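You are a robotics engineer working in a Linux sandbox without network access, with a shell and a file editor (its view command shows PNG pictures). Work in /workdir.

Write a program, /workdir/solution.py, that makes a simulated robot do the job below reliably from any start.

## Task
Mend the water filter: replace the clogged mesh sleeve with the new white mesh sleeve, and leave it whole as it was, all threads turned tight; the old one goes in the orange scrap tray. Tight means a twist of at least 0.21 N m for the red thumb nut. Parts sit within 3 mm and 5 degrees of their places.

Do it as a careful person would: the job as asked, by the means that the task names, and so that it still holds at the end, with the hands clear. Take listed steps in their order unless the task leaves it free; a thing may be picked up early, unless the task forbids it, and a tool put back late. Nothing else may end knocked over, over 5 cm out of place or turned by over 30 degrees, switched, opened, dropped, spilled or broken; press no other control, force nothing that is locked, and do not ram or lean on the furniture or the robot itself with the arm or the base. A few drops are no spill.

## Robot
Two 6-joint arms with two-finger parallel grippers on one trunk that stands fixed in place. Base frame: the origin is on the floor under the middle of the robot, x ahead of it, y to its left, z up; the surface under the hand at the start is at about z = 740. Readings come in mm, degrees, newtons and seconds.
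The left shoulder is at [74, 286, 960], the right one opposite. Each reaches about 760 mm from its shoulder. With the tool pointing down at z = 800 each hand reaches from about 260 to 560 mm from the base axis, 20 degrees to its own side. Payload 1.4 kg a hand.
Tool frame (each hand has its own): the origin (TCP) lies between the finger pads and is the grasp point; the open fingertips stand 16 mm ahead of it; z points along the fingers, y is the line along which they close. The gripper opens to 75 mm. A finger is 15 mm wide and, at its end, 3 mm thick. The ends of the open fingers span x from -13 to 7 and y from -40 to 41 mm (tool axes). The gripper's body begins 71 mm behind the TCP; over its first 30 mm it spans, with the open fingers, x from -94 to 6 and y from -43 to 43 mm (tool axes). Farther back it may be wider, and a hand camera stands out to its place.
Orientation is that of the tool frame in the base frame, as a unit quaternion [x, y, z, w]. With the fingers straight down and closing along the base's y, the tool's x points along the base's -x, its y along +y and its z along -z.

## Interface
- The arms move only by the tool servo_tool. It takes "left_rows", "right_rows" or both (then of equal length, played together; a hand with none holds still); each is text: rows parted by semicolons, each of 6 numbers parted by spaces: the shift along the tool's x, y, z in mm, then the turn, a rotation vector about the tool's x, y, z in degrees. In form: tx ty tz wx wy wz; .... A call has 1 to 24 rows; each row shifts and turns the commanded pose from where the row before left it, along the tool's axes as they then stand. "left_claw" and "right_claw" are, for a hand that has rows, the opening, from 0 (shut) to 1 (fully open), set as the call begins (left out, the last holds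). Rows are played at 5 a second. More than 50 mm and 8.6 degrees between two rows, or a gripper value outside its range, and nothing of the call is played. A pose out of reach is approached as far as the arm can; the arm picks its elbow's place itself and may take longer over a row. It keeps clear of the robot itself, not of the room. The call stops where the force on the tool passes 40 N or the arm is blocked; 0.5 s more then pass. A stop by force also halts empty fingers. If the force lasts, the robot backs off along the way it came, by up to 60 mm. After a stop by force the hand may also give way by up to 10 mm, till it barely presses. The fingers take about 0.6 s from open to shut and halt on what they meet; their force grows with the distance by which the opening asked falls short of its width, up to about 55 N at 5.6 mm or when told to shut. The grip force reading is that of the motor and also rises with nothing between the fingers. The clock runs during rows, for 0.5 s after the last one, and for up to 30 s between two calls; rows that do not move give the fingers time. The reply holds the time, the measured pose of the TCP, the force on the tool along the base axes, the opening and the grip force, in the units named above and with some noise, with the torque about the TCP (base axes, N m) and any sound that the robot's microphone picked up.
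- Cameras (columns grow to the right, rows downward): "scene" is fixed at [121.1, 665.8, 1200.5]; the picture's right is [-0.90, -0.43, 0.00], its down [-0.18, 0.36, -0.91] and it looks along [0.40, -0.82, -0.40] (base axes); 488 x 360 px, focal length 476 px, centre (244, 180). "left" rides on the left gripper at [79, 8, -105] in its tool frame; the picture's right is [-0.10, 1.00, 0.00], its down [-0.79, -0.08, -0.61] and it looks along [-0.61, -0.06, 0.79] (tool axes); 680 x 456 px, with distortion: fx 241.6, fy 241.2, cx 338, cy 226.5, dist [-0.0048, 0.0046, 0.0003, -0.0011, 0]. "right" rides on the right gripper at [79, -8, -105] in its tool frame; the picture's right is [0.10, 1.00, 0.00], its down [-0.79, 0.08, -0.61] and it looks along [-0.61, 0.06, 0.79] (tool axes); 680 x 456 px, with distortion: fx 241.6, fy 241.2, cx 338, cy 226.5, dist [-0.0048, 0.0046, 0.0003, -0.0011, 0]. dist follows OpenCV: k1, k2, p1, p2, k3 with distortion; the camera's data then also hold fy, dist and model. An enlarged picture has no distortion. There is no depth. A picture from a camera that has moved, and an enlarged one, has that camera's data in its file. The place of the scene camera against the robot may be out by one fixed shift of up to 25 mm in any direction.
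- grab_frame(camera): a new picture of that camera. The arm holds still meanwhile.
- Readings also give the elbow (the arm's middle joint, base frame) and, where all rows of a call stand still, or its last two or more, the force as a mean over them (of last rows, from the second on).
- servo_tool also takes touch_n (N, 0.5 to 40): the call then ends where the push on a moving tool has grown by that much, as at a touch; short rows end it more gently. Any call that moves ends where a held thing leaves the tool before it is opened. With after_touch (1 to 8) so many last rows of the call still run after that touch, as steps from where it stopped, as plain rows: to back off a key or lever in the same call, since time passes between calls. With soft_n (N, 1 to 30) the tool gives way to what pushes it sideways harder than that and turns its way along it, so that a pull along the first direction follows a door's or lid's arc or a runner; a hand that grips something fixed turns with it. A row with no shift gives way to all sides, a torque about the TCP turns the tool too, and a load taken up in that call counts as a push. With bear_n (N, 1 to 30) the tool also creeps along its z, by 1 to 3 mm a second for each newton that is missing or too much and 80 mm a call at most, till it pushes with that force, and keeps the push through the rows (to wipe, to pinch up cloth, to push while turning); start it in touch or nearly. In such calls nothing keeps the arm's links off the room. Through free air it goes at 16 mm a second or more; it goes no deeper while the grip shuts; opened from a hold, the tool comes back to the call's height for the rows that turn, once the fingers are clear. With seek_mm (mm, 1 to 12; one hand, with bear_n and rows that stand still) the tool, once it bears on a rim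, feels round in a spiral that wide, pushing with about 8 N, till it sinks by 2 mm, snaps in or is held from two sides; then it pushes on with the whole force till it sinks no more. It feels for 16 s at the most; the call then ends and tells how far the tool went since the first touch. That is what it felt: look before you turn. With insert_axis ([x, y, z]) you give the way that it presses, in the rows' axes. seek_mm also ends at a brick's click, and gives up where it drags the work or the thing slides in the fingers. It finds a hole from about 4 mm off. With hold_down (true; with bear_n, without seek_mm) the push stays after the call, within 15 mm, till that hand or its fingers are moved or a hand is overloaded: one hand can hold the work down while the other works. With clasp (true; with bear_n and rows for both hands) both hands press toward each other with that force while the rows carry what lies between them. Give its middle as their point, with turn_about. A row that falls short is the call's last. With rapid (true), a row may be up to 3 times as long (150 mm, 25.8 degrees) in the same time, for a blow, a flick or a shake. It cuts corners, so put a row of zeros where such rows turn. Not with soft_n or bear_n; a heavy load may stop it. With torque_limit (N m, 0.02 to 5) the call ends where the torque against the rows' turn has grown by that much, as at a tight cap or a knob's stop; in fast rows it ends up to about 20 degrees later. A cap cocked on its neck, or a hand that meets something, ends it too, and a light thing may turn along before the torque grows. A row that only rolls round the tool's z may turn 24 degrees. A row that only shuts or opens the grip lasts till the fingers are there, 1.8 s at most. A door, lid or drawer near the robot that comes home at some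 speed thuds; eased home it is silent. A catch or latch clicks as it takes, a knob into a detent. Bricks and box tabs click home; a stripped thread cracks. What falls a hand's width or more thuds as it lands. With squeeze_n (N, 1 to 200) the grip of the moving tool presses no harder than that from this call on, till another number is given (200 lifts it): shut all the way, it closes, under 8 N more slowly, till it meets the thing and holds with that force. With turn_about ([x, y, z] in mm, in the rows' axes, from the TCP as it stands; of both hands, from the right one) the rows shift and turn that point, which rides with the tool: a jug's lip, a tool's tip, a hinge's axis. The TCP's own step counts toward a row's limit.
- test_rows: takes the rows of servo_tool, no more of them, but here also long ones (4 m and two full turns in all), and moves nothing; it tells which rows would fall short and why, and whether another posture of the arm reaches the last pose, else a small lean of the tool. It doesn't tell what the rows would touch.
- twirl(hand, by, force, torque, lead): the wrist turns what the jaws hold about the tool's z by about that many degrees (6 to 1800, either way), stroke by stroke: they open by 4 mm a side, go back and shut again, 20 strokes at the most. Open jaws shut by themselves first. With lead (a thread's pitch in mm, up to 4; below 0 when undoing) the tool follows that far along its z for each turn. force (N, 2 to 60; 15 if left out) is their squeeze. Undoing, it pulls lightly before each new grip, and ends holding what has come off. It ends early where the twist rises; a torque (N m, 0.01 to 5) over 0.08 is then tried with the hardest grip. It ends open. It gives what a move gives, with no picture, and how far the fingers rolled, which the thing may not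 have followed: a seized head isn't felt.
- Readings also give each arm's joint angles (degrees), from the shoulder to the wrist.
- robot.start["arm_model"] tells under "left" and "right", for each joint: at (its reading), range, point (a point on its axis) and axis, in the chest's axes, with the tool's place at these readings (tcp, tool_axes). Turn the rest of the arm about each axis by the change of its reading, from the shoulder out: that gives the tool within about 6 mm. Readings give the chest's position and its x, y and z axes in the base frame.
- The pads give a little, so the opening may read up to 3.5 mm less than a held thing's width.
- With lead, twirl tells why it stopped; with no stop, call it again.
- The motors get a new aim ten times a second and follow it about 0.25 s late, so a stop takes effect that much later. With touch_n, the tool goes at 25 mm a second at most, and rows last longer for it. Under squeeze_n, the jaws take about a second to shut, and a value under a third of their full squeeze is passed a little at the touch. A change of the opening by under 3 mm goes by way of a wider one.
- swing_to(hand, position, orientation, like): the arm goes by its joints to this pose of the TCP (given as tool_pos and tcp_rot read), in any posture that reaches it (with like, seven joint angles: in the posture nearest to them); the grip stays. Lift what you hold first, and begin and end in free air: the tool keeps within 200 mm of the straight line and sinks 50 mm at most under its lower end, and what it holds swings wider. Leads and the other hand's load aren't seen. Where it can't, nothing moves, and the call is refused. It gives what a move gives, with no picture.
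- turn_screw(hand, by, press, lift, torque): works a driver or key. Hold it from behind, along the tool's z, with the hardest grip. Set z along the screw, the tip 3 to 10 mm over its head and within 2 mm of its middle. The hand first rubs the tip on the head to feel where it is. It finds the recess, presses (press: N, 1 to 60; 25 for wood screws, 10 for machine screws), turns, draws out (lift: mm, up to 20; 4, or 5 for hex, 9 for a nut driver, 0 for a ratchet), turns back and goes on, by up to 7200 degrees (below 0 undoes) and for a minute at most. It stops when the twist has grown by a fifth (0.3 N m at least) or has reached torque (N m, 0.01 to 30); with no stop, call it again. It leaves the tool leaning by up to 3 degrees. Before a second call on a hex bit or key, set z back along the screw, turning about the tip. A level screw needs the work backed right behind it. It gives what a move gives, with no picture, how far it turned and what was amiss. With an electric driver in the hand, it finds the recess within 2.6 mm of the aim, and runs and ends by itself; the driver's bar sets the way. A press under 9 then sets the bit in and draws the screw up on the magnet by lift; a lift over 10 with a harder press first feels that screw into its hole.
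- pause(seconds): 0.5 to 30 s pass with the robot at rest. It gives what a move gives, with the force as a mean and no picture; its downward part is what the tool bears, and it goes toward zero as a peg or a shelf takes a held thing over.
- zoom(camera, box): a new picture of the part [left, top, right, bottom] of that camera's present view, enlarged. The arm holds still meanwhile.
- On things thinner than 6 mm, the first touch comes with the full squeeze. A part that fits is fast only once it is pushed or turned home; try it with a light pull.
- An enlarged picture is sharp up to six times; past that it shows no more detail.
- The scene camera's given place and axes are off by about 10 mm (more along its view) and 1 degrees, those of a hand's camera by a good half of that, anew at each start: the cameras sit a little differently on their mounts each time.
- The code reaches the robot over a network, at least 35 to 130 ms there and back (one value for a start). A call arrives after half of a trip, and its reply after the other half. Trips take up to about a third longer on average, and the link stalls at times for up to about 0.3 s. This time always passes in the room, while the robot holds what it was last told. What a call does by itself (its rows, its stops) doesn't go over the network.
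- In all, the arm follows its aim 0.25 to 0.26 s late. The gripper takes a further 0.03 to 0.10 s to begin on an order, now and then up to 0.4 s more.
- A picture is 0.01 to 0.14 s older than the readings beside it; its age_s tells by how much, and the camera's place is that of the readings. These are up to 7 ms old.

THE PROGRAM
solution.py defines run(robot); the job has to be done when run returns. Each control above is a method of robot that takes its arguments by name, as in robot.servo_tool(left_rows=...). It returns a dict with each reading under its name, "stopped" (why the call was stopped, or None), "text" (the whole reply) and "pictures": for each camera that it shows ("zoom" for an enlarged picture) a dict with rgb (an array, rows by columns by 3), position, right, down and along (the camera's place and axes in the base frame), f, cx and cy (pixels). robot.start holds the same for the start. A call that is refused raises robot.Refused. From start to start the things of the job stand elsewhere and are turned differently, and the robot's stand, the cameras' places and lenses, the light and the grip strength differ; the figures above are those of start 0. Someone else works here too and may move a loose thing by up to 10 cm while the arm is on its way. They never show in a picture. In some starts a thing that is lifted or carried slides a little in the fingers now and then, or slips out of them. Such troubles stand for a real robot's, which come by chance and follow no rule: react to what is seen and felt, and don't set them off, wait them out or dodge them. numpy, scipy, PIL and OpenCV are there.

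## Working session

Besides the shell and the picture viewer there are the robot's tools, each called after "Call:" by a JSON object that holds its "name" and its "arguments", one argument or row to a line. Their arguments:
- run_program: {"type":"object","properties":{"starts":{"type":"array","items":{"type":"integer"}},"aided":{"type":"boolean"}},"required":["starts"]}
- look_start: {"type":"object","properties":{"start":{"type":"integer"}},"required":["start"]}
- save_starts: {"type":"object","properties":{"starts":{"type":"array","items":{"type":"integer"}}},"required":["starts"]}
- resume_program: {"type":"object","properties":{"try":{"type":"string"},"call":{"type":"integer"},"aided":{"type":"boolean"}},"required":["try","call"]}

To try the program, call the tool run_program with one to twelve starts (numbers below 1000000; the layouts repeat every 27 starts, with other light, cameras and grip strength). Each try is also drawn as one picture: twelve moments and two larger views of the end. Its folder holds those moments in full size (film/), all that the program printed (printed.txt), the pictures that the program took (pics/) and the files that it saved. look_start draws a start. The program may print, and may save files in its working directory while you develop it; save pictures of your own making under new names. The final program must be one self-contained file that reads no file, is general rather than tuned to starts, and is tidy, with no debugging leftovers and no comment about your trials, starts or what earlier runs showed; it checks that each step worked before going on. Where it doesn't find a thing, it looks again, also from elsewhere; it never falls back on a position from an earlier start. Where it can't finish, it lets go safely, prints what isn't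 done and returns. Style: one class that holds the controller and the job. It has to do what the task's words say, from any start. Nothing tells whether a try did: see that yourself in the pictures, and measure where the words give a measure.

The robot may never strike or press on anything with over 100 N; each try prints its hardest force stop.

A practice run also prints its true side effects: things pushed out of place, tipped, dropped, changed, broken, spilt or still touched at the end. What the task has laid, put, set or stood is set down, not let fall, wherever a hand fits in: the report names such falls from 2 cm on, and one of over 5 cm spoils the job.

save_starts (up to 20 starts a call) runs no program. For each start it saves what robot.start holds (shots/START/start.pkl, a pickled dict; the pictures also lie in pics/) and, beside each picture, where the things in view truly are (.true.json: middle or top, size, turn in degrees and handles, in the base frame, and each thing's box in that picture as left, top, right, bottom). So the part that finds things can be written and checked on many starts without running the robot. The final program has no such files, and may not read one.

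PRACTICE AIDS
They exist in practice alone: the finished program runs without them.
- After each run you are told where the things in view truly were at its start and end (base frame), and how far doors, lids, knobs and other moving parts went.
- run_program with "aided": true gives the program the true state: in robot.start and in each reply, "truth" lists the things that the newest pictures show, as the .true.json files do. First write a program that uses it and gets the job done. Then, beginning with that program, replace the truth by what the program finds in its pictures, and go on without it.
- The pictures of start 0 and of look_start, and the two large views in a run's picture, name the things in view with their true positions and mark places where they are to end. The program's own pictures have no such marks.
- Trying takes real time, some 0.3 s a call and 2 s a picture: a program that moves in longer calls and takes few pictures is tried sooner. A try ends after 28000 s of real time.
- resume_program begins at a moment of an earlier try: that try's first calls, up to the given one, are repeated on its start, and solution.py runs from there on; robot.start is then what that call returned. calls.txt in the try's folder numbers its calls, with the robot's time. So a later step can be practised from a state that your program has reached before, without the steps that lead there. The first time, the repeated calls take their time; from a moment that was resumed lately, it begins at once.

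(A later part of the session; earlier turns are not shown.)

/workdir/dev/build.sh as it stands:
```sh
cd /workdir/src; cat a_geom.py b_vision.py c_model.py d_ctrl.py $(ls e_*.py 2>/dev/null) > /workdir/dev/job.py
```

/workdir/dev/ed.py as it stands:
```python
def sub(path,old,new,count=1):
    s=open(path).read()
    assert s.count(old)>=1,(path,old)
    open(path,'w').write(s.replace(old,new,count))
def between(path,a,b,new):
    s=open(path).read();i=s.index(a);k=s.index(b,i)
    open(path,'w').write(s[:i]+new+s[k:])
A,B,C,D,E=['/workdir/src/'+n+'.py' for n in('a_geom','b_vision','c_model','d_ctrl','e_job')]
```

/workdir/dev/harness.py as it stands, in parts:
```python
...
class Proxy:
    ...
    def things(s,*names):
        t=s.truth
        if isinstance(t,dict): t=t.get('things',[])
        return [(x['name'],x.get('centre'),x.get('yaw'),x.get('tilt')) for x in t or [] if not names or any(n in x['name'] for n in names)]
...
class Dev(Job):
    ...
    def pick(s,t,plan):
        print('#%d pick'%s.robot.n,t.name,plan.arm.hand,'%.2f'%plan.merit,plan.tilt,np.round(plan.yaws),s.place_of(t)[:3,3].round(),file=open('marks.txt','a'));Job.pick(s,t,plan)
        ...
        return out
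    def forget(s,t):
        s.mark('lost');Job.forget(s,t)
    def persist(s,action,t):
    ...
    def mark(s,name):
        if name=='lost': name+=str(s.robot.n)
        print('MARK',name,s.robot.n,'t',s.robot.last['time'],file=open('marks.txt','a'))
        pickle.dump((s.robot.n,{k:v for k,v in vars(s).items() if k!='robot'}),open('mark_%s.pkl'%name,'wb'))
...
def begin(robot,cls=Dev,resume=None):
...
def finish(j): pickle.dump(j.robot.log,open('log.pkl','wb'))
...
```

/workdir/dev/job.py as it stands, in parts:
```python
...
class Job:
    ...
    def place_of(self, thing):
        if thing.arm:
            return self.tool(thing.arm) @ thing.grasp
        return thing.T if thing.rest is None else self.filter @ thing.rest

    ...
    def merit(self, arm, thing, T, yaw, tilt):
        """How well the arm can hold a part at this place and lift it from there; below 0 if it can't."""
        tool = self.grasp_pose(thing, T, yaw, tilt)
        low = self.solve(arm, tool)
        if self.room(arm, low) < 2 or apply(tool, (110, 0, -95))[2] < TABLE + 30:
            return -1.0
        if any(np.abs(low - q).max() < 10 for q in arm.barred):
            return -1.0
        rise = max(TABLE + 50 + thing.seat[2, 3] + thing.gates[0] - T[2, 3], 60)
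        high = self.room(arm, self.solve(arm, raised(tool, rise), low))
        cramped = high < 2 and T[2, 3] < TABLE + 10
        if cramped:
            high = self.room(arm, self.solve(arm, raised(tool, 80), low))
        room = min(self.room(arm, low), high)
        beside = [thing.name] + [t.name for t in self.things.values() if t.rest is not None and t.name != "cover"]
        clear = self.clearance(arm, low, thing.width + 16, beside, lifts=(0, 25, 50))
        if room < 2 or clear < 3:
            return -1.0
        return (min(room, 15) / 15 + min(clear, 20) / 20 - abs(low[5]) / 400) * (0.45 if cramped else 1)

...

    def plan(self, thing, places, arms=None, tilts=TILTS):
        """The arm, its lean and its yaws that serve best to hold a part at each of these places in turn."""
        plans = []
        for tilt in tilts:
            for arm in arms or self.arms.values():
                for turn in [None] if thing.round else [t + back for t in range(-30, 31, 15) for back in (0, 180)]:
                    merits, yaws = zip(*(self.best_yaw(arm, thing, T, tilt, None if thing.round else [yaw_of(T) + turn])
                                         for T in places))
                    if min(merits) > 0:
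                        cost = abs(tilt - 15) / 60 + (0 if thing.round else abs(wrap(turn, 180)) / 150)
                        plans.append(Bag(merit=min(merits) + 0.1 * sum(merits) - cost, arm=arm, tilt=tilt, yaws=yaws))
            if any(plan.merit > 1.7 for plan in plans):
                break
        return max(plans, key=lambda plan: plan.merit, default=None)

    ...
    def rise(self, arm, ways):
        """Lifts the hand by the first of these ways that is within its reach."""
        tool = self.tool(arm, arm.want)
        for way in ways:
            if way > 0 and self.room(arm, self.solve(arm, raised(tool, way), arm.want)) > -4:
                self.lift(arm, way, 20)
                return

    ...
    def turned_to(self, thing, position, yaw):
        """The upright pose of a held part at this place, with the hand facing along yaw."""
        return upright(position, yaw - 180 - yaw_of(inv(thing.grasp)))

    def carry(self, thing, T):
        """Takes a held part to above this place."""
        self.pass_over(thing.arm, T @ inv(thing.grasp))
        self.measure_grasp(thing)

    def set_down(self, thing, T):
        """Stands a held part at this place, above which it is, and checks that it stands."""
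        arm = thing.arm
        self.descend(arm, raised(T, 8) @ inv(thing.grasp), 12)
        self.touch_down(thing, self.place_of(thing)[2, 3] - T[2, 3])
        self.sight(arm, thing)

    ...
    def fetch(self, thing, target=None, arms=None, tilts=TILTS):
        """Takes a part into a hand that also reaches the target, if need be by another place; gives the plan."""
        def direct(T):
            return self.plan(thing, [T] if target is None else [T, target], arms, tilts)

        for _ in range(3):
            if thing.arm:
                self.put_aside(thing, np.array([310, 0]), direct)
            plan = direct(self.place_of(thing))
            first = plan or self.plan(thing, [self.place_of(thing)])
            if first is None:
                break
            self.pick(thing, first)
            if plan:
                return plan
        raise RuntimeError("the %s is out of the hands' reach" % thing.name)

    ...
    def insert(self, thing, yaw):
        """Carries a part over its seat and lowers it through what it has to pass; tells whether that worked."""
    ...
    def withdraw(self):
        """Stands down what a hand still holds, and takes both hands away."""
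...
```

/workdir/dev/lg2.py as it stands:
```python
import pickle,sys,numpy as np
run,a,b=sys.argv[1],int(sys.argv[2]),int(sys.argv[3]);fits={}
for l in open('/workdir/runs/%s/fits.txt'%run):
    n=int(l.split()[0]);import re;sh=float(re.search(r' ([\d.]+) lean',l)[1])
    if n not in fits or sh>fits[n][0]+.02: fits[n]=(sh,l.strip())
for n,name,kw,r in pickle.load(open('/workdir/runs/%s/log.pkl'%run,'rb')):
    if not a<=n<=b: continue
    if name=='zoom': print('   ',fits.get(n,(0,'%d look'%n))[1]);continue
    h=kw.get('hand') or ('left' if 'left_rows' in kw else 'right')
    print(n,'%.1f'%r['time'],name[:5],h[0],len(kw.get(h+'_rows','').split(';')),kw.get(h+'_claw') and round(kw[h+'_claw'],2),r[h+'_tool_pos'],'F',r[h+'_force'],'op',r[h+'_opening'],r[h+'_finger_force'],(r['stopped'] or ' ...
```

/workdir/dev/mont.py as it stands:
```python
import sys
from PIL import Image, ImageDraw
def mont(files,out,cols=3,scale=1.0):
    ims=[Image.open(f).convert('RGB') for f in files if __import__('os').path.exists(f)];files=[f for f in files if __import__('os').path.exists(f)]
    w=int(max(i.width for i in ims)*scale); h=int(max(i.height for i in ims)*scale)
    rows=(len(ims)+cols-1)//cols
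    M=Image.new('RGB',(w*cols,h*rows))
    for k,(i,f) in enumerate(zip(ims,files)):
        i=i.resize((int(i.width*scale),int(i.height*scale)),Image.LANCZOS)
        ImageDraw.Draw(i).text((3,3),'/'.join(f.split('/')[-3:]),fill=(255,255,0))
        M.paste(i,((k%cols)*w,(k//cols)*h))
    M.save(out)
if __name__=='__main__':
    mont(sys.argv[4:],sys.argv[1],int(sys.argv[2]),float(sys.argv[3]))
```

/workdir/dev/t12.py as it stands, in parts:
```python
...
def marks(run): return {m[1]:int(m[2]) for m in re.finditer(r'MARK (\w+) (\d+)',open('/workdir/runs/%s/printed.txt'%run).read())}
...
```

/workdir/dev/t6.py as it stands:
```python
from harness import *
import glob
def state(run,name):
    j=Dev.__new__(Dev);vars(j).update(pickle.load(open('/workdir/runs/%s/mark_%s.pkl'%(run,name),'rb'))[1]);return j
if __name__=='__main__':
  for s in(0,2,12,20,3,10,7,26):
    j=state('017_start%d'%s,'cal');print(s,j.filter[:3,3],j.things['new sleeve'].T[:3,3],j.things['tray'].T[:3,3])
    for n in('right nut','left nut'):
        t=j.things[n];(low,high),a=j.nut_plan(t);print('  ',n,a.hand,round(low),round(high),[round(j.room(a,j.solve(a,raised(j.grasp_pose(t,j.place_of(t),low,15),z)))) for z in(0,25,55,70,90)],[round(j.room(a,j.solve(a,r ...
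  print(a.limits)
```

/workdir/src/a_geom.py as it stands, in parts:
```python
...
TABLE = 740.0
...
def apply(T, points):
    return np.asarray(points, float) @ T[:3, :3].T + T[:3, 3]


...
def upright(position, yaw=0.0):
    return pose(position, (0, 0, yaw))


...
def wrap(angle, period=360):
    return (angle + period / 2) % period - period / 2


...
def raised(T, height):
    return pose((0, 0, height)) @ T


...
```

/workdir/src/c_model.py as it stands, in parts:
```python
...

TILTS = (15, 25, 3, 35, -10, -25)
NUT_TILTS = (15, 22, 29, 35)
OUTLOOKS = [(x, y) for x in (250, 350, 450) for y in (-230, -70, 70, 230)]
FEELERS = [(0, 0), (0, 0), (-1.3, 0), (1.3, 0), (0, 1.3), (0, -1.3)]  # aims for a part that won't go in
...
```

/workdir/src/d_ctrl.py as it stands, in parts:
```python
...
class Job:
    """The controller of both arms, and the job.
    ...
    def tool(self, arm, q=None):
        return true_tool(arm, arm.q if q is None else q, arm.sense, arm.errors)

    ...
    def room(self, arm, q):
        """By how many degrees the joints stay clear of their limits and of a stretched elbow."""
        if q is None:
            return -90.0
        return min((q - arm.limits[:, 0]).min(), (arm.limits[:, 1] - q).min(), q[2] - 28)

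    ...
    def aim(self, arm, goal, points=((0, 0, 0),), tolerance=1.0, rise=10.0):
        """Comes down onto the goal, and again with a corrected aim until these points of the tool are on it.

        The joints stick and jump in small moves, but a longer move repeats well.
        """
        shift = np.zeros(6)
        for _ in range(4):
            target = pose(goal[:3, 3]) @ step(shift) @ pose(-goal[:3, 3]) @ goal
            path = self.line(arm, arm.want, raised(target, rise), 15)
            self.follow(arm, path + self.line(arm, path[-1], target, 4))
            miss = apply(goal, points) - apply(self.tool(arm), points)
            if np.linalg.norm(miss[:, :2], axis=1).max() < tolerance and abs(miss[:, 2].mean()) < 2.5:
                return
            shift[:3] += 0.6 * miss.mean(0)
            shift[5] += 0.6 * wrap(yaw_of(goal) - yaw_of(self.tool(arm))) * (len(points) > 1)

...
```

```bash
cd /workdir/dev; export OMP_NUM_THREADS=1; cat > t25.py <<'EOF'
import glob,re,numpy as np
S=[]
for f in sorted(glob.glob('/workdir/runs/0[12]*/marks.txt')):
    L=open(f).read().split('\n');last=None
    for i,l in enumerate(L):
        m=re.match(r'#\d+ pick (.*?) (left|right) (\S+) (\S+) \[.*?\] \[(.*)\]',l)
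        if m:
            p=np.array(m[5].split(),float)
            if m[1]=='new sleeve' and not any('new sleeve' in k for k in L[:i]): S.append(p[:2])
            if last and last[0]==m[1] and any('lost' in k for k in L[last[2]:i]): print(f[14:-10],m[1],last[1][:2],p[:2],(p-last[1])[:2],round(np.linalg.norm((p-last[1])[:2])),m[2],m[3],m[4])
            last=(m[1],p,i)
S=np.array(S);print(np.unique((S/5).round()*5,axis=0)[:8])
EOF
python3 t25.py; python3 mont.py m.png 2 1.3 ../runs/029_start199/view_373.png ../runs/029_start199/view_367.png
```

```text
021_start113 cover [284. -45.] [284. -47.] [ 0. -2.] 2 left 1.60 25
022_start143 new sleeve [ 354. -192.] [ 302. -233.] [-52. -41.] 66 right 1.76 15
024_start136 new sleeve [ 434. -121.] [440.  37.] [  6. 158.] 158 left 1.79 15
024_start136 new sleeve [440.  37.] [443.  46.] [3. 9.] 9 left 1.79 15
024_start136 new sleeve [443.  46.] [439.  40.] [-4. -6.] 7 left 1.79 15
024_start136 new sleeve [439.  40.] [592.  82.] [153.  42.] 159 left 1.57 25
024_start136 new sleeve [592.  82.] [439.  43.] [-153.  -39.] 158 left 1.79 15
024_start138 new sleeve [242. -46.] [379.  59.] [137. 105.] 173 right 1.78 15
024_start138 new sleeve [379.  59.] [380.  62.] [1. 3.] 3 right 1.78 15
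024_start138 new sleeve [380.  62.] [379.  58.] [-1. -4.] 4 right 1.78 15
024_start138 new sleeve [379.  58.] [380.  58.] [1. 0.] 1 right 1.78 15
024_start138 new sleeve [380.  58.] [380.  62.] [0. 4.] 4 left 1.78 15
024_start138 new sleeve [380.  62.] [370.  63.] [-10.   1.] 10 right 1.78 15
024_start141 new sleeve [ 262. -212.] [382. -40.] [120. 172.] 210 left 1.79 15
024_start141 new sleeve [382. -40.] [ 267. -174.] [-115. -134.] 177 right 1.75 15
024_start141 strainer [240. 122.] [258. 173.] [18. 51.] 54 left 2.11 15
024_start141 strainer [258. 173.] [392. 217.] [134.  44.] 141 left 1.52 15
024_start145 new sleeve [ 272. -115.] [215. -52.] [-57.  63.] 85 right 1.17 -10
024_start145 new sleeve [215. -52.] [374. -81.] [159. -29.] 162 right 1.77 15
024_start145 new sleeve [374. -81.] [382. -71.] [ 8. 10.] 13 right 1.77 15
024_start145 new sleeve [382. -71.] [383. -76.] [ 1. -5.] 5 right 1.77 15
024_start145 new sleeve [383. -76.] [384. -80.] [ 1. -4.] 4 right 1.77 15
024_start145 new sleeve [384. -80.] [377. -77.] [-7.  3.] 8 right 1.77 15
025_start159 cover [283. 257.] [238. 224.] [-45. -33.] 56 left 1.14 15
025_start159 cover [238. 224.] [239. 223.] [ 1. -1.] 1 left 1.20 15
025_start159 cover [239. 223.] [236. 224.] [-3.  1.] 3 left 1.01 -25
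026_start171 new sleeve [ 456. -103.] [506. -51.] [50. 52.] 72 left 1.60 25
026_start176 cover [ 268. -120.] [ 270. -118.] [2. 2.] 3 right 2.20 15
028_start184 new sleeve [ 402. -123.] [ 375. -187.] [-27. -64.] 69 left 1.44 35
028_start194 cover [282. -44.] [ 266. -124.] [-16. -80.] 82 right 1.44 3
029_start196 new sleeve [ 435. -295.] [ 383. -330.] [-52. -35.] 63 right 1.77 15
029_start197 strainer [ 254. -180.] [ 215. -236.] [-39. -56.] 68 right 1.46 -25
029_start198 cover [297.  17.] [321. -45.] [ 24. -62.] 66 left 1.74 15
029_start206 new sleeve [ 378. -116.] [ 329. -177.] [-49. -61.] 78 right 1.59 25
[[ 215.  -55.]
 [ 215.  -50.]
 [ 240.  -45.]
 [ 260. -210.]
 [ 270. -125.]
 [ 270. -115.]
 [ 285. -225.]
 [ 290. -225.]]
```

View /workdir/dev/m.png

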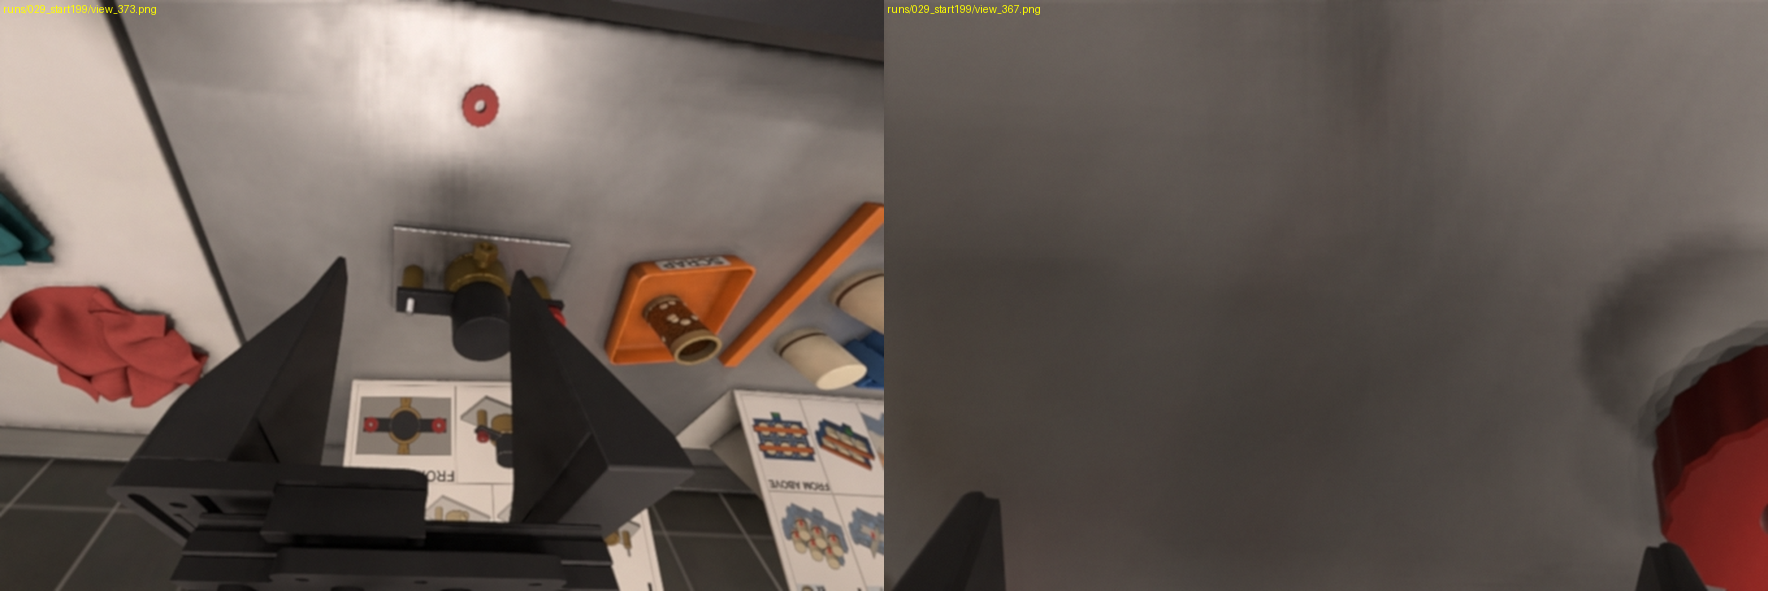

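```bash
cd /workdir; export OMP_NUM_THREADS=1; PYTHONPATH=dev python3 - <<'EOF'
from ed import *
sub(C,'TILTS = (15, 25, 3, 35, -10, -25)\n','TILTS = (15, 25, 3, 35, -10, -25)\nSTEEP_TILTS = (-37, -50)  # for what stands close to the robot\n')
sub(E,'''        if self.room(arm, low) < 2 or apply(tool, (110, 0, -95))[2] < TABLE + 30:
            return -1.0
        if any(np.abs(low - q).max() < 10 for q in arm.barred):
            return -1.0
''','''        if self.room(arm, low) < 2 or any(np.abs(low - q).max() < 10 for q in arm.barred):
            return -1.0
        if apply(tool, (110, 0, -95))[2] < TABLE + 30 or apply(tool, (-94, 0, -66))[2] < TABLE + 10:
            return -1.0
''')
sub(E,'def plan(self, thing, places, arms=None, tilts=TILTS):','def plan(self, thing, places, arms=None, tilts=TILTS, askew=30):')
sub(E,'''        plans = []
        for tilt in tilts:
            for arm in arms or self.arms.values():
                for turn in [None] if thing.round else [t + back for t in range(-30, 31, 15) for back in (0, 180)]:
''','''        plans, turns = [], [turn for turn in range(-180, 180, 15) if abs(wrap(turn, 180)) <= askew]
        for tilt in tilts:
            for arm in arms or self.arms.values():
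                for turn in [None] if thing.round else turns:
''')
sub(E,'first = plan or self.plan(thing, [self.place_of(thing)])','first = plan or self.plan(thing, [self.place_of(thing)], None, TILTS + STEEP_TILTS, 90)')
EOF
bash dev/build.sh; cd dev; cat > t24.py <<'EOF'
from t6 import *
j=state('029_start199','s9')
for a in j.arms.values(): a.barred=[]
for n in j.things:
    j.things[n].T=None
j.filter=upright((900,0,740))
name=sys.argv[1]
t=j.things[name];t.rest=None
for yaw in eval(sys.argv[2]):
  print(name,yaw)
  for x in range(165,226,10):
    row=[]
    for y in range(-330,31,60):
        t.T=upright((x,y,740),yaw);p=j.plan(t,[t.T],None,TILTS+STEEP_TILTS,90)
        row.append('      .       ' if p is None else '%s%4d%5d %.1f'%(p.arm.hand[0],p.tilt,p.yaws[0],p.merit))
    print(x,'|'.join(row))
EOF
( (python3 t24.py 'right nut' '[0]'; python3 t24.py 'strainer' '[0]'; python3 t24.py 'new sleeve' '[0]') > d0.txt &  python3 t24.py 'cover' '(0,60)' > d1.txt; wait); cat d0.txt d1.txt
```

```text
right nut 0
165       .       |      .       |      .       |      .       |      .       |      .       |      .       
175       .       |      .       |      .       |      .       |      .       |      .       |      .       
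185 r -37    1 0.1|r -37   -1 0.1|l -37   28 -0.7|l -37   30 0.3|l -37   17 0.1|l -37   20 0.3|l -37    9 0.1
195 r -37   47 0.7|r -37   57 0.6|r -37    3 0.3|l -37   31 0.7|l -37   34 0.6|l -37   22 0.7|l -37   26 0.6
205 r -37   48 1.2|r -37   56 1.1|r -37    1 0.7|l -37   32 1.1|l -37   35 1.0|l -37   23 1.1|l -37   28 0.9
215 r -25   64 1.4|r -37   55 1.2|l  25  -88 1.4|l  15  -85 1.5|l  15  -83 1.3|l -37   25 1.2|l -37   29 1.2
225 r  15   79 1.8|r  15   85 1.7|l  25  -87 1.8|l  15  -84 2.0|l  15  -82 1.8|l  15  -93 1.6|l  15  -88 1.6
strainer 0
165       .       |      .       |      .       |      .       |      .       |      .       |      .       
175 r -25    0 0.3|r -25    0 0.3|r -25   -6 0.2|      .       |l -25    1 -0.4|      .       |      .       
185 r -25    1 0.7|r -25   -1 0.7|r -25   -9 0.6|r -25   -9 0.6|r -25  -15 0.6|r -25   -9 0.5|l -25    9 0.2
195 r -25   17 1.0|r -25   -2 1.0|r -25  -11 1.0|r -25  -11 1.0|r -25   -2 1.0|r -25  -11 0.8|l -25   11 0.7
205 r -25   33 1.2|r -25  -33 1.1|r -25  -28 1.2|r -25  -29 1.3|r -25  -19 1.3|l -25   23 1.2|r -25  -23 1.2
215 r -25   49 1.3|r -25  -49 1.2|r -25  -44 1.4|r -25  -30 1.4|r -25  -36 1.4|r -25  -29 1.4|r -25  -25 1.4
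225 r -10   64 1.5|r -25  -64 1.4|r -25  -46 1.4|r -25  -32 1.4|l  15  -82 1.4|r -25  -31 1.4|r -25  -26 1.4
new sleeve 0
165       .       |      .       |      .       |      .       |      .       |      .       |      .       
175 r -10    0 0.9|r -10    0 0.9|      .       |      .       |l -10    1 0.2|      .       |      .       
185 r -25    1 1.0|r -10   -1 1.0|r -10   -9 1.0|r -10   -9 1.0|r -10    0 0.9|l -10    5 1.0|l -10   -5 0.9
195 r -25    2 1.4|r -25   -2 1.4|r -25  -11 1.4|r -25  -11 1.2|r -25   -2 1.2|l -10    7 1.3|l -10   -3 1.3
205 r -25   18 1.4|r -25  -33 1.5|r -25  -28 1.4|r -25  -14 1.5|r -25  -19 1.4|r -25  -13 1.4|l -10  -16 1.3
215 r -25   34 1.4|r -25  -49 1.5|r -25  -29 1.5|r -25  -15 1.5|r -25  -21 1.4|l -10   10 1.4|l -10    0 1.5
225 r -10  -55 1.5|r -10  -49 1.5|r -10  -16 1.5|l  15  -84 1.6|r -10   36 1.5|l -10   26 1.6|l -10    1 1.6
cover 0
165       .       |      .       |      .       |      .       |      .       |      .       |      .       
175       .       |      .       |      .       |      .       |      .       |      .       |      .       
185 r -25    0 0.2|r -25    0 0.3|r -25    0 0.2|r -37    0 -0.4|l -25    0 -0.3|l -25    0 -0.0|l -25    0 -0.1
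195 r -37    0 0.3|r -37    0 0.3|r -25  -15 0.3|r -25  -15 0.5|r -25  -15 0.5|r -25  -15 0.4|l -25    0 0.4
205 r -37   15 0.3|r -37  -15 0.3|r -25  -45 0.5|r -25  -30 0.6|l -25   30 0.7|l -25   30 0.6|l -25   15 0.7
215 r -25   45 0.5|r -25   45 0.3|l -37   45 0.5|l -25   45 0.6|r -37  -30 0.8|l -37   30 0.9|l -25   30 0.8
225 r -25   45 1.0|r -10   60 0.7|r -37  -60 0.8|l -25   45 0.9|r -37  -45 0.9|l -25   30 0.9|r -37  -30 0.9
cover 60
165       .       |      .       |      .       |      .       |      .       |      .       |      .       
175       .       |      .       |      .       |      .       |      .       |      .       |      .       
185 r -25   14 -0.1|r -25    0 -0.1|r -25    0 -0.2|l -25   14 -0.7|l -25    0 -0.7|l -25    0 -0.4|l -25    0 -0.5
195 r -25   29 0.1|r -25   29 0.0|r -25   14 -0.1|r -25  -15 0.1|r -25  -15 0.1|l -25   14 0.1|l -25   14 0.1
205 r -25   44 0.4|r -25   44 0.3|r -25  -45 0.3|l -25   44 0.4|l -25   29 0.7|l -25   29 0.6|l -25   14 0.5
215 r -25   59 0.8|r -25   44 0.5|l -37   44 0.7|l -25   44 0.8|l -25   44 0.8|l -37   29 0.9|l -25   29 0.8
225 r -25   59 1.3|r -10   59 1.1|r -10   59 1.0|l -25   44 1.1|l -25   44 1.0|l -37   44 1.0|l -37   44 1.0
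```

```bash
cd /workdir; export OMP_NUM_THREADS=1; PYTHONPATH=dev python3 - <<'EOF'
from ed import *
sub(C,'STEEP_TILTS = (-37, -50)  # for what stands close to the robot\n','STEEP_TILT = -37  # only to fetch what stands close to the robot\n')
sub(E,'TILTS + STEEP_TILTS, 90','(*TILTS, STEEP_TILT), 90')
EOF
bash dev/build.sh; cat > solution.py <<'EOF'
import sys,traceback; sys.path.insert(0,'/workdir/dev')
from harness import *
def run(robot):
    j=begin(robot,resume=('029_start199','s9'))
    try:
        j.persist(j.screw_on,j.things['right nut']);j.withdraw();j.mark('done')
    except Exception: traceback.print_exc(file=sys.stdout)
    finally: finish(j)
EOF
sed -n 360,364p runs/029_start199/calls.txt | cut -c1-150
```

```text
360 767.1 s servo_tool
361 767.3 s zoom
362 767.5 s zoom
363 773.2 s servo_tool
364 776.9 s servo_tool
```

Call:
{"name": "resume_program", "arguments": {
  "try": "029_start199",
  "call": 362
}}

```text
start 199: the program ran to its end; ended at 1091 s after 138 calls; force stops 0; side effects: none; picture: runs/030_start199/film.png
truly, at the start (base frame, mm): 
truly, at the end (base frame, mm): 
The right nut is not where it should be; looking for it.
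#390 SLID right nut [ 0.25  7.18 -0.44] 0.7
```

```bash
cd /workdir; cat runs/030_start199/marks.txt; python3 dev/lg2.py 030_start199 376 425 | cut -c1-170; cd runs/030_start199; python3 ../../dev/mont.py ../../dev/m.png 3 0.9 $(ls fit_38[0-9]_1.jpg fit_39[0-9]_1.jpg | head -9)
```

```text
MARK s10 362 t 765.2
#362 right nut right 15 -95 130 0
#362 pick right nut right 2.09 15 [70.] [ 252. -136.  740.]
MARK lost368 368 t 781.2
#377 right nut right 15 -95 130 0
#377 pick right nut right 0.39 -37 [-37.] [ 207. -104.  740.]
#401 pick right nut left 1.10 3 [-82.] [222.  90. 742.]
#429 pick right nut right 2.14 15 [76.] [253.  47. 739.]
#483 twists at 0.09 [0.42 0.44 0.68] True
#495 right nut sits True [ 0.3  -0.21 -0.29] lean 1.3 yaw 0.0
MARK done 500 t 1091.0
    376 right nut 0.77 lean 0.1 d [-1.  -1.4 15. ] at [ 207.4 -103.7  740.2] yaw 0.0
    377 right nut 0.74 lean 0.1 d [-0.1 -0.1  0.9] at [ 207.3 -103.8  740.9] yaw -0.0
378 811.6 servo r 11 0.71 [220.7, -119.1, 925.8] F [-0.4, -0.5, 1.2] op 53.2 0.0 
379 812.4 swing r 1 None [220.6, -119.1, 925.8] F [-0.5, 0.4, 0.5] op 53.2 0.2 
380 814.9 servo r 9 None [220.0, -118.5, 804.6] F [0.1, -0.3, 1.1] op 53.2 0.0 
    381 right nut 0.91 lean 0.0 d [ 0.1  2.  -1.2] at [ 207.5 -101.7  739. ] yaw 0.0
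382 817.8 servo r 7 None [218.6, -116.6, 779.6] F [-0.8, 0.4, 0.0] op 53.2 0.0 
383 820.0 servo r 7 None [224.3, -113.4, 780.2] F [-1.5, -0.7, 0.9] op 53.2 0.1 
384 822.0 servo r 7 None [216.7, -116.8, 779.9] F [-0.5, -0.5, 0.3] op 53.2 0.2 
385 824.1 servo r 7 None [227.4, -113.6, 781.0] F [-1.8, 0.8, 1.5] op 53.2 0.0 
    386 right nut 0.88 lean 0.0 d [ 0.3 -0.1  0.4] at [ 207.8 -101.8  739.3] yaw 0.0
387 826.4 servo r 5 None [229.5, -112.7, 765.6] F [-1.5, 0.0, 2.5] op 53.2 0.1 
388 827.9 servo r 4 0.0 [229.6, -112.7, 765.8] F [0.3, 0.5, 0.4] op 27.9 54.1 
389 829.5 servo r 5 None [221.5, -116.1, 778.8] F [1.4, 0.5, -1.6] op 27.9 54.6 
    390 right nut* 0.70 lean 2.8 d [4.2 5.6 0.5] at [202.9 -99.5 753.2] yaw -0.0
391 844.6 servo r 11 None [223.4, -117.8, 949.6] F [-0.1, -0.3, -1.0] op 27.9 55.1 
392 847.1 servo r 9 None [237.9, 71.8, 948.7] F [-1.9, -0.8, -0.9] op 27.9 54.6 
393 847.9 swing r 1 None [237.9, 71.8, 948.8] F [-2.2, -1.8, -0.9] op 27.9 55.1 
    394 right nut* 0.85 lean 0.5 d [-0.1  0.1  3.9] at [228.6  89.3 920.1] yaw -2.7
    395 look
396 854.7 servo r 23 None [232.1, 72.0, 774.5] F [0.3, -0.6, 0.2] op 27.9 54.8 
397 856.5 servo r 6 None [230.8, 73.5, 769.8] F [-1.2, -0.3, 3.3] op 27.9 54.9 
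398 857.6 servo r 2 None [230.8, 72.4, 770.5] F [0.5, -0.1, 0.0] op 27.9 55.3 
399 858.8 servo r 2 0.6 [231.0, 72.4, 770.5] F [0.1, 0.4, 0.1] op 44.9 0.0 
400 860.7 servo r 6 None [233.6, 74.0, 814.1] F [0.4, -0.8, -1.4] op 44.9 0.1 
    401 right nut 0.85 lean 0.0 d [ 0.4  1.  -0. ] at [221.7  90.2 741.7] yaw -2.8
402 868.0 servo r 11 None [235.6, 71.7, 947.8] F [-0.1, -0.3, 0.1] op 44.9 0.1 
403 872.9 servo r 21 None [289.8, -409.0, 992.7] F [1.4, -0.9, 0.6] op 44.9 0.0 
404 879.2 servo l 19 0.71 [234.0, 83.4, 906.4] F [0.4, 0.8, -0.3] op 52.7 0.0 
405 880.0 swing l 1 None [233.2, 82.7, 906.5] F [-0.9, 1.3, -0.1] op 52.7 0.1 
406 882.3 servo l 8 None [230.1, 83.8, 807.6] F [0.0, -0.5, 0.3] op 52.7 0.1 
    407 right nut 0.84 lean 0.0 d [ 0.7 -4.  -3.2] at [222.4  86.2 738.5] yaw -2.8
    408 right nut 0.85 lean 0.0 d [ 0.1 -0.  -1.3] at [222.5  86.2 738.7] yaw -2.8
409 885.8 servo l 7 None [231.0, 80.1, 779.7] F [0.5, 0.5, 0.3] op 52.7 0.0 
410 887.8 servo l 7 None [228.9, 79.6, 780.1] F [0.3, 0.1, 0.2] op 52.7 0.0 
411 889.9 servo l 7 None [229.0, 78.5, 780.6] F [-0.2, 0.8, 0.6] op 52.7 0.0 
    412 right nut 0.83 lean 0.0 d [-0.1 -0.4 -0.3] at [222.4  85.8 738.3] yaw -2.8
    413 right nut 0.85 lean 0.1 d [ 0.  -0.1 -1.7] at [222.5  85.8 738.3] yaw -2.8
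414 892.9 servo l 5 None [229.5, 79.1, 761.4] F [0.0, 0.3, 0.7] op 52.7 0.1 
415 894.4 servo l 4 0.0 [229.1, 79.2, 761.1] F [-0.2, 0.9, 0.0] op 28.9 55.1 
416 896.0 servo l 5 None [230.8, 77.7, 778.3] F [0.9, 0.0, -1.6] op 28.9 54.7 
    417 right nut* 0.94 lean 0.8 d [-0.6 -0.4 -0.4] at [222.9  82.9 755.3] yaw -2.8
418 902.3 servo l 9 None [231.7, 81.0, 929.5] F [0.3, 0.1, -0.5] op 28.9 55.0 
419 903.9 servo l 5 None [263.6, 43.8, 928.0] F [-1.2, 1.3, -0.7] op 28.9 54.8 
420 904.8 swing l 1 None [263.8, 43.3, 927.2] F [-2.6, 1.9, -0.9] op 28.9 55.3 
    421 right nut* 0.92 lean 0.9 d [ 0.  -0.  -0.1] at [253.9  45.8 903.5] yaw 11.6
    422 look
423 911.0 servo l 21 None [261.0, 41.0, 770.9] F [-0.3, -0.3, 0.6] op 28.9 55.2 
424 913.0 servo l 7 None [261.0, 40.8, 761.2] F [-0.9, 0.6, 6.5] op 28.9 55.2 
425 914.2 servo l 2 None [260.8, 40.7, 761.4] F [-0.4, 1.0, 2.7] op 28.9 55.5 
```

View /workdir/dev/m.png

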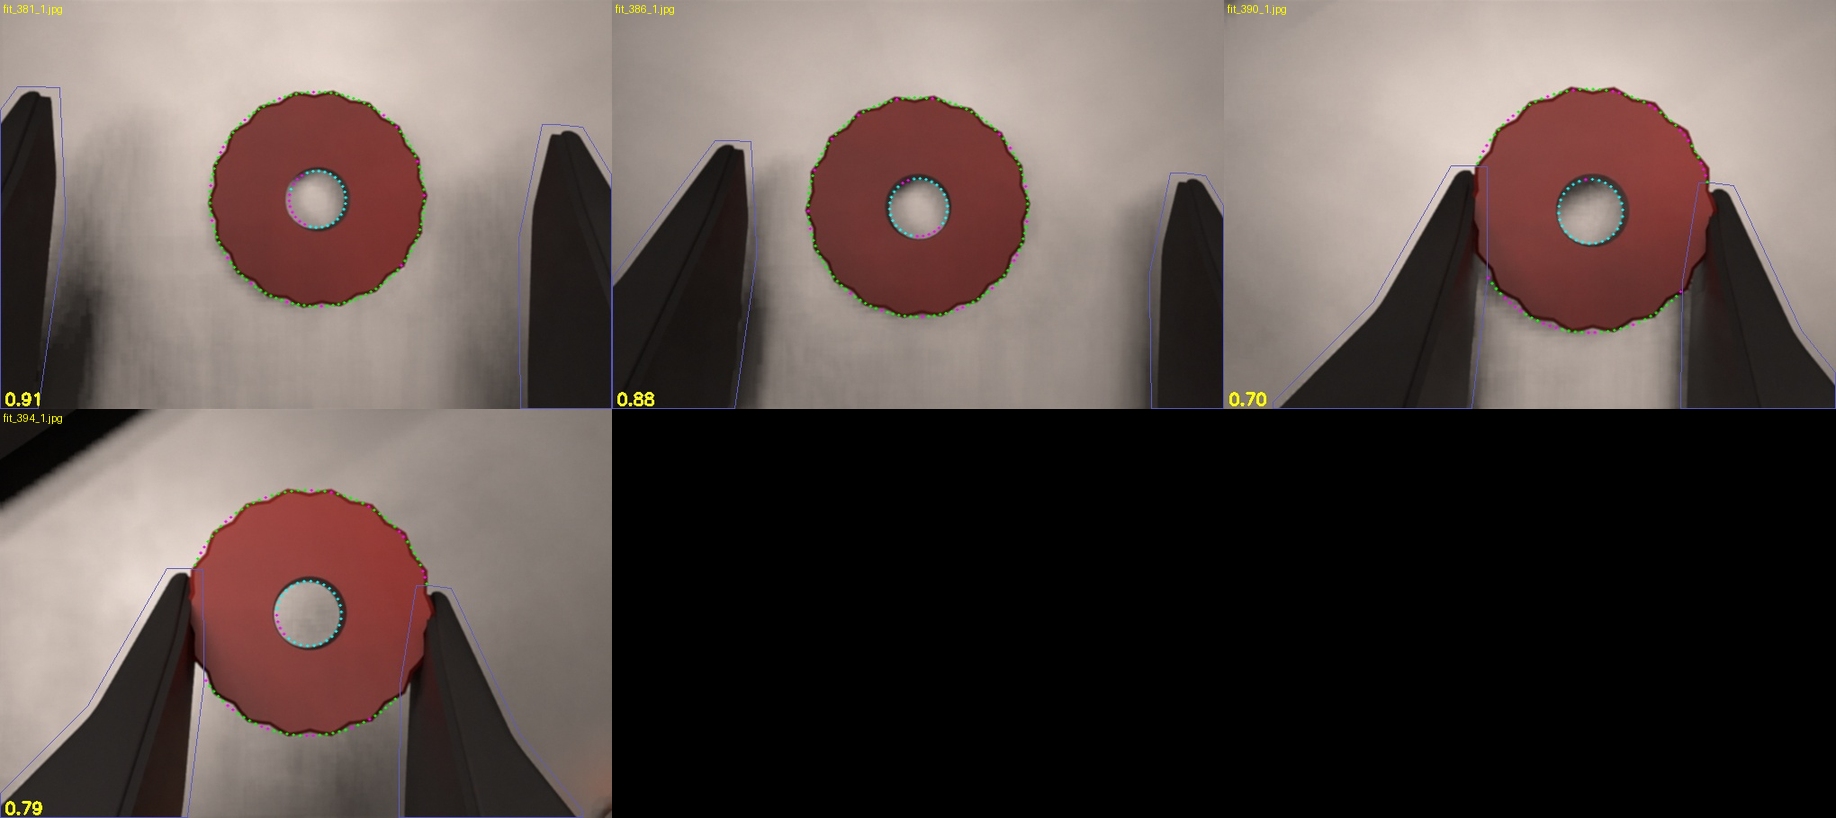

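```bash
cd /workdir; export OMP_NUM_THREADS=1; PYTHONPATH=dev python3 - <<'EOF'
from ed import *
sub(D,'''        shift = np.zeros(6)
        for _ in range(4):''','''        shift, gain, before = np.zeros(6), 0.6, np.zeros(2)
        for _ in range(4):''')
sub(D,'''            shift[:3] += 0.6 * miss.mean(0)
''','''            if miss.mean(0)[:2] @ before < 0:
                gain /= 2
            before = miss.mean(0)[:2]
            shift[:3] += [gain, gain, 0.6] * miss.mean(0)
''')
sub('/workdir/dev/harness.py','    def forget(s,t):','''    def aim(s,arm,goal,points=((0,0,0),),tolerance=1.0,rise=10.):
        n=s.robot.n;Job.aim(s,arm,goal,points,tolerance,rise);miss=apply(goal,points)-apply(s.tool(arm),points)
        print(n,s.robot.n-n,tolerance,'%.2f %.2f'%(np.linalg.norm(miss[:,:2],axis=1).max(),miss[:,2].mean()),file=open('aims.txt','a'))
    def forget(s,t):''')
EOF
bash dev/build.sh; cat > solution.py <<'EOF'
import sys,traceback; sys.path.insert(0,'/workdir/dev')
from harness import *
def run(robot):
    j=begin(robot,resume=('029_start199','s5'))
    try:
        for name,T in(('cover',upright((196,-290,740),10)),('strainer',upright((188,170,740))),('left nut',upright((192,70,740))),('new sleeve',upright((186,-40,740)))):
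            t=j.things[name]
            try:
                p=j.plan(t,[j.place_of(t),T],None,(*TILTS,STEEP_TILT),90)
                print(name,p and (p.arm.hand,p.tilt,p.yaws,p.merit))
                if p:
                    j.pick(t,p);G=j.turned_to(t,T[:3,3],p.yaws[1]);j.carry(t,raised(G,78));j.set_down(t,G);print('set',t.T[:3,3],j.robot.n)
                    j.rise(p.arm,(60,40))
            except Exception:
                traceback.print_exc(file=sys.stdout);j.withdraw()
            if not t.arm: j.forget(t)
        j.mark('placed')
        for a,n in((j.fit_in,'new sleeve'),(j.fit_in,'strainer'),(j.fit_in,'cover'),(j.screw_on,'left nut')): j.persist(a,j.things[n])
        j.withdraw();j.mark('done')
    except Exception: traceback.print_exc(file=sys.stdout)
    finally: finish(j)
EOF
```

```text
(no output)
```

Call:
{"name": "resume_program", "arguments": {
  "try": "029_start199",
  "call": 209
}}

```text
start 199: the program ran to its end; ended at 780 s after 162 calls; force stops 0; side effects: none; picture: runs/031_start199/film.png
truly, at the start (base frame, mm): 
truly, at the end (base frame, mm): 
35938735783), np.float64(14.852076269182675)), np.float64(0.3547452615723876))
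Traceback (most recent call last):
  File "solution.py", line 12, in run
    j.pick(t,p);G=j.turned_to(t,T[:3,3],p.yaws[1]);j.carry(t,raised(G,78));j.set_down(t,G);print('set',t.T[:3,3],j.robot.n)
    ~~~~~~^^^^^
  File "/workdir/dev/harness.py", line 55, in pick
    print('#%d pick'%s.robot.n,t.name,plan.arm.hand,'%.2f'%plan.merit,plan.tilt,np.round(plan.yaws),s.place_of(t)[:3,3].round(),file=open('marks.txt','a'));Job.pick(s,t,plan)
                                                                                                                                                            ~~~~~~~~^^^^^^^^^^
  File "/workdir/dev/job.py", line 1175, in pick
    raise InterruptedError(thing.name)
InterruptedError: left nut
  #273 STOPPED stopped in row 9 (left hand): the held thing left the tool
  #273 heard: thud
new sleeve ('left', -10, (np.float64(23.83055069280853), np.float64(5.334113032500525)), np.float64(1.2456090731706209))
Traceback (most recent call last):
  File "solution.py", line 12, in run
    j.pick(t,p);G=j.turned_to(t,T[:3,3],p.yaws[1]);j.carry(t,raised(G,78));j.set_down(t,G);print('set',t.T[:3,3],j.robot.n)
                                                                           ~~~~~~~~~~^^^^^
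  File "/workdir/dev/job.py", line 1237, in set_down
    self.sight(arm, thing)
    ~~~~~~~~~~^^^^^^^^^^^^
  File "/workdir/dev/job.py", line 903, in sight
    raise InterruptedError(thing.name)
InterruptedError: new sleeve
The new sleeve is not where it should be; looking for it.
The new sleeve is not where it should be; looking for it.
#371 ERROR the new sleeve is out of the hands' reach
#371 ERROR the new sleeve is out of the hands' reach
#371 ERROR the new sleeve is out of the hands' reach
#371 ERROR the new sleeve is out of the hands' reach
#371 ERROR the new sleeve is out of the hands' reach
Traceback (most recent call last):
  File "solution.py", line 18, in run
    for a,n in((j.fit_in,'new sleeve'),(j.fit_in,'strainer'),(j.fit_in,'cover'),(j.screw_on,'left nut')): j.persist(a,j.things[n])
                                                                                                          ~~~~~~~~~^^^^^^^^^^^^^^^
  File "/workdir/dev/harness.py", line 88, in persist
    Job.persist(s,logged,t)
    ~~~~~~~~~~~^^^^^^^^^^^^
  File "/workdir/dev/job.py", line 1594, in persist
    raise RuntimeError(trouble)
RuntimeError: the new sleeve is out of the hands' reach
```

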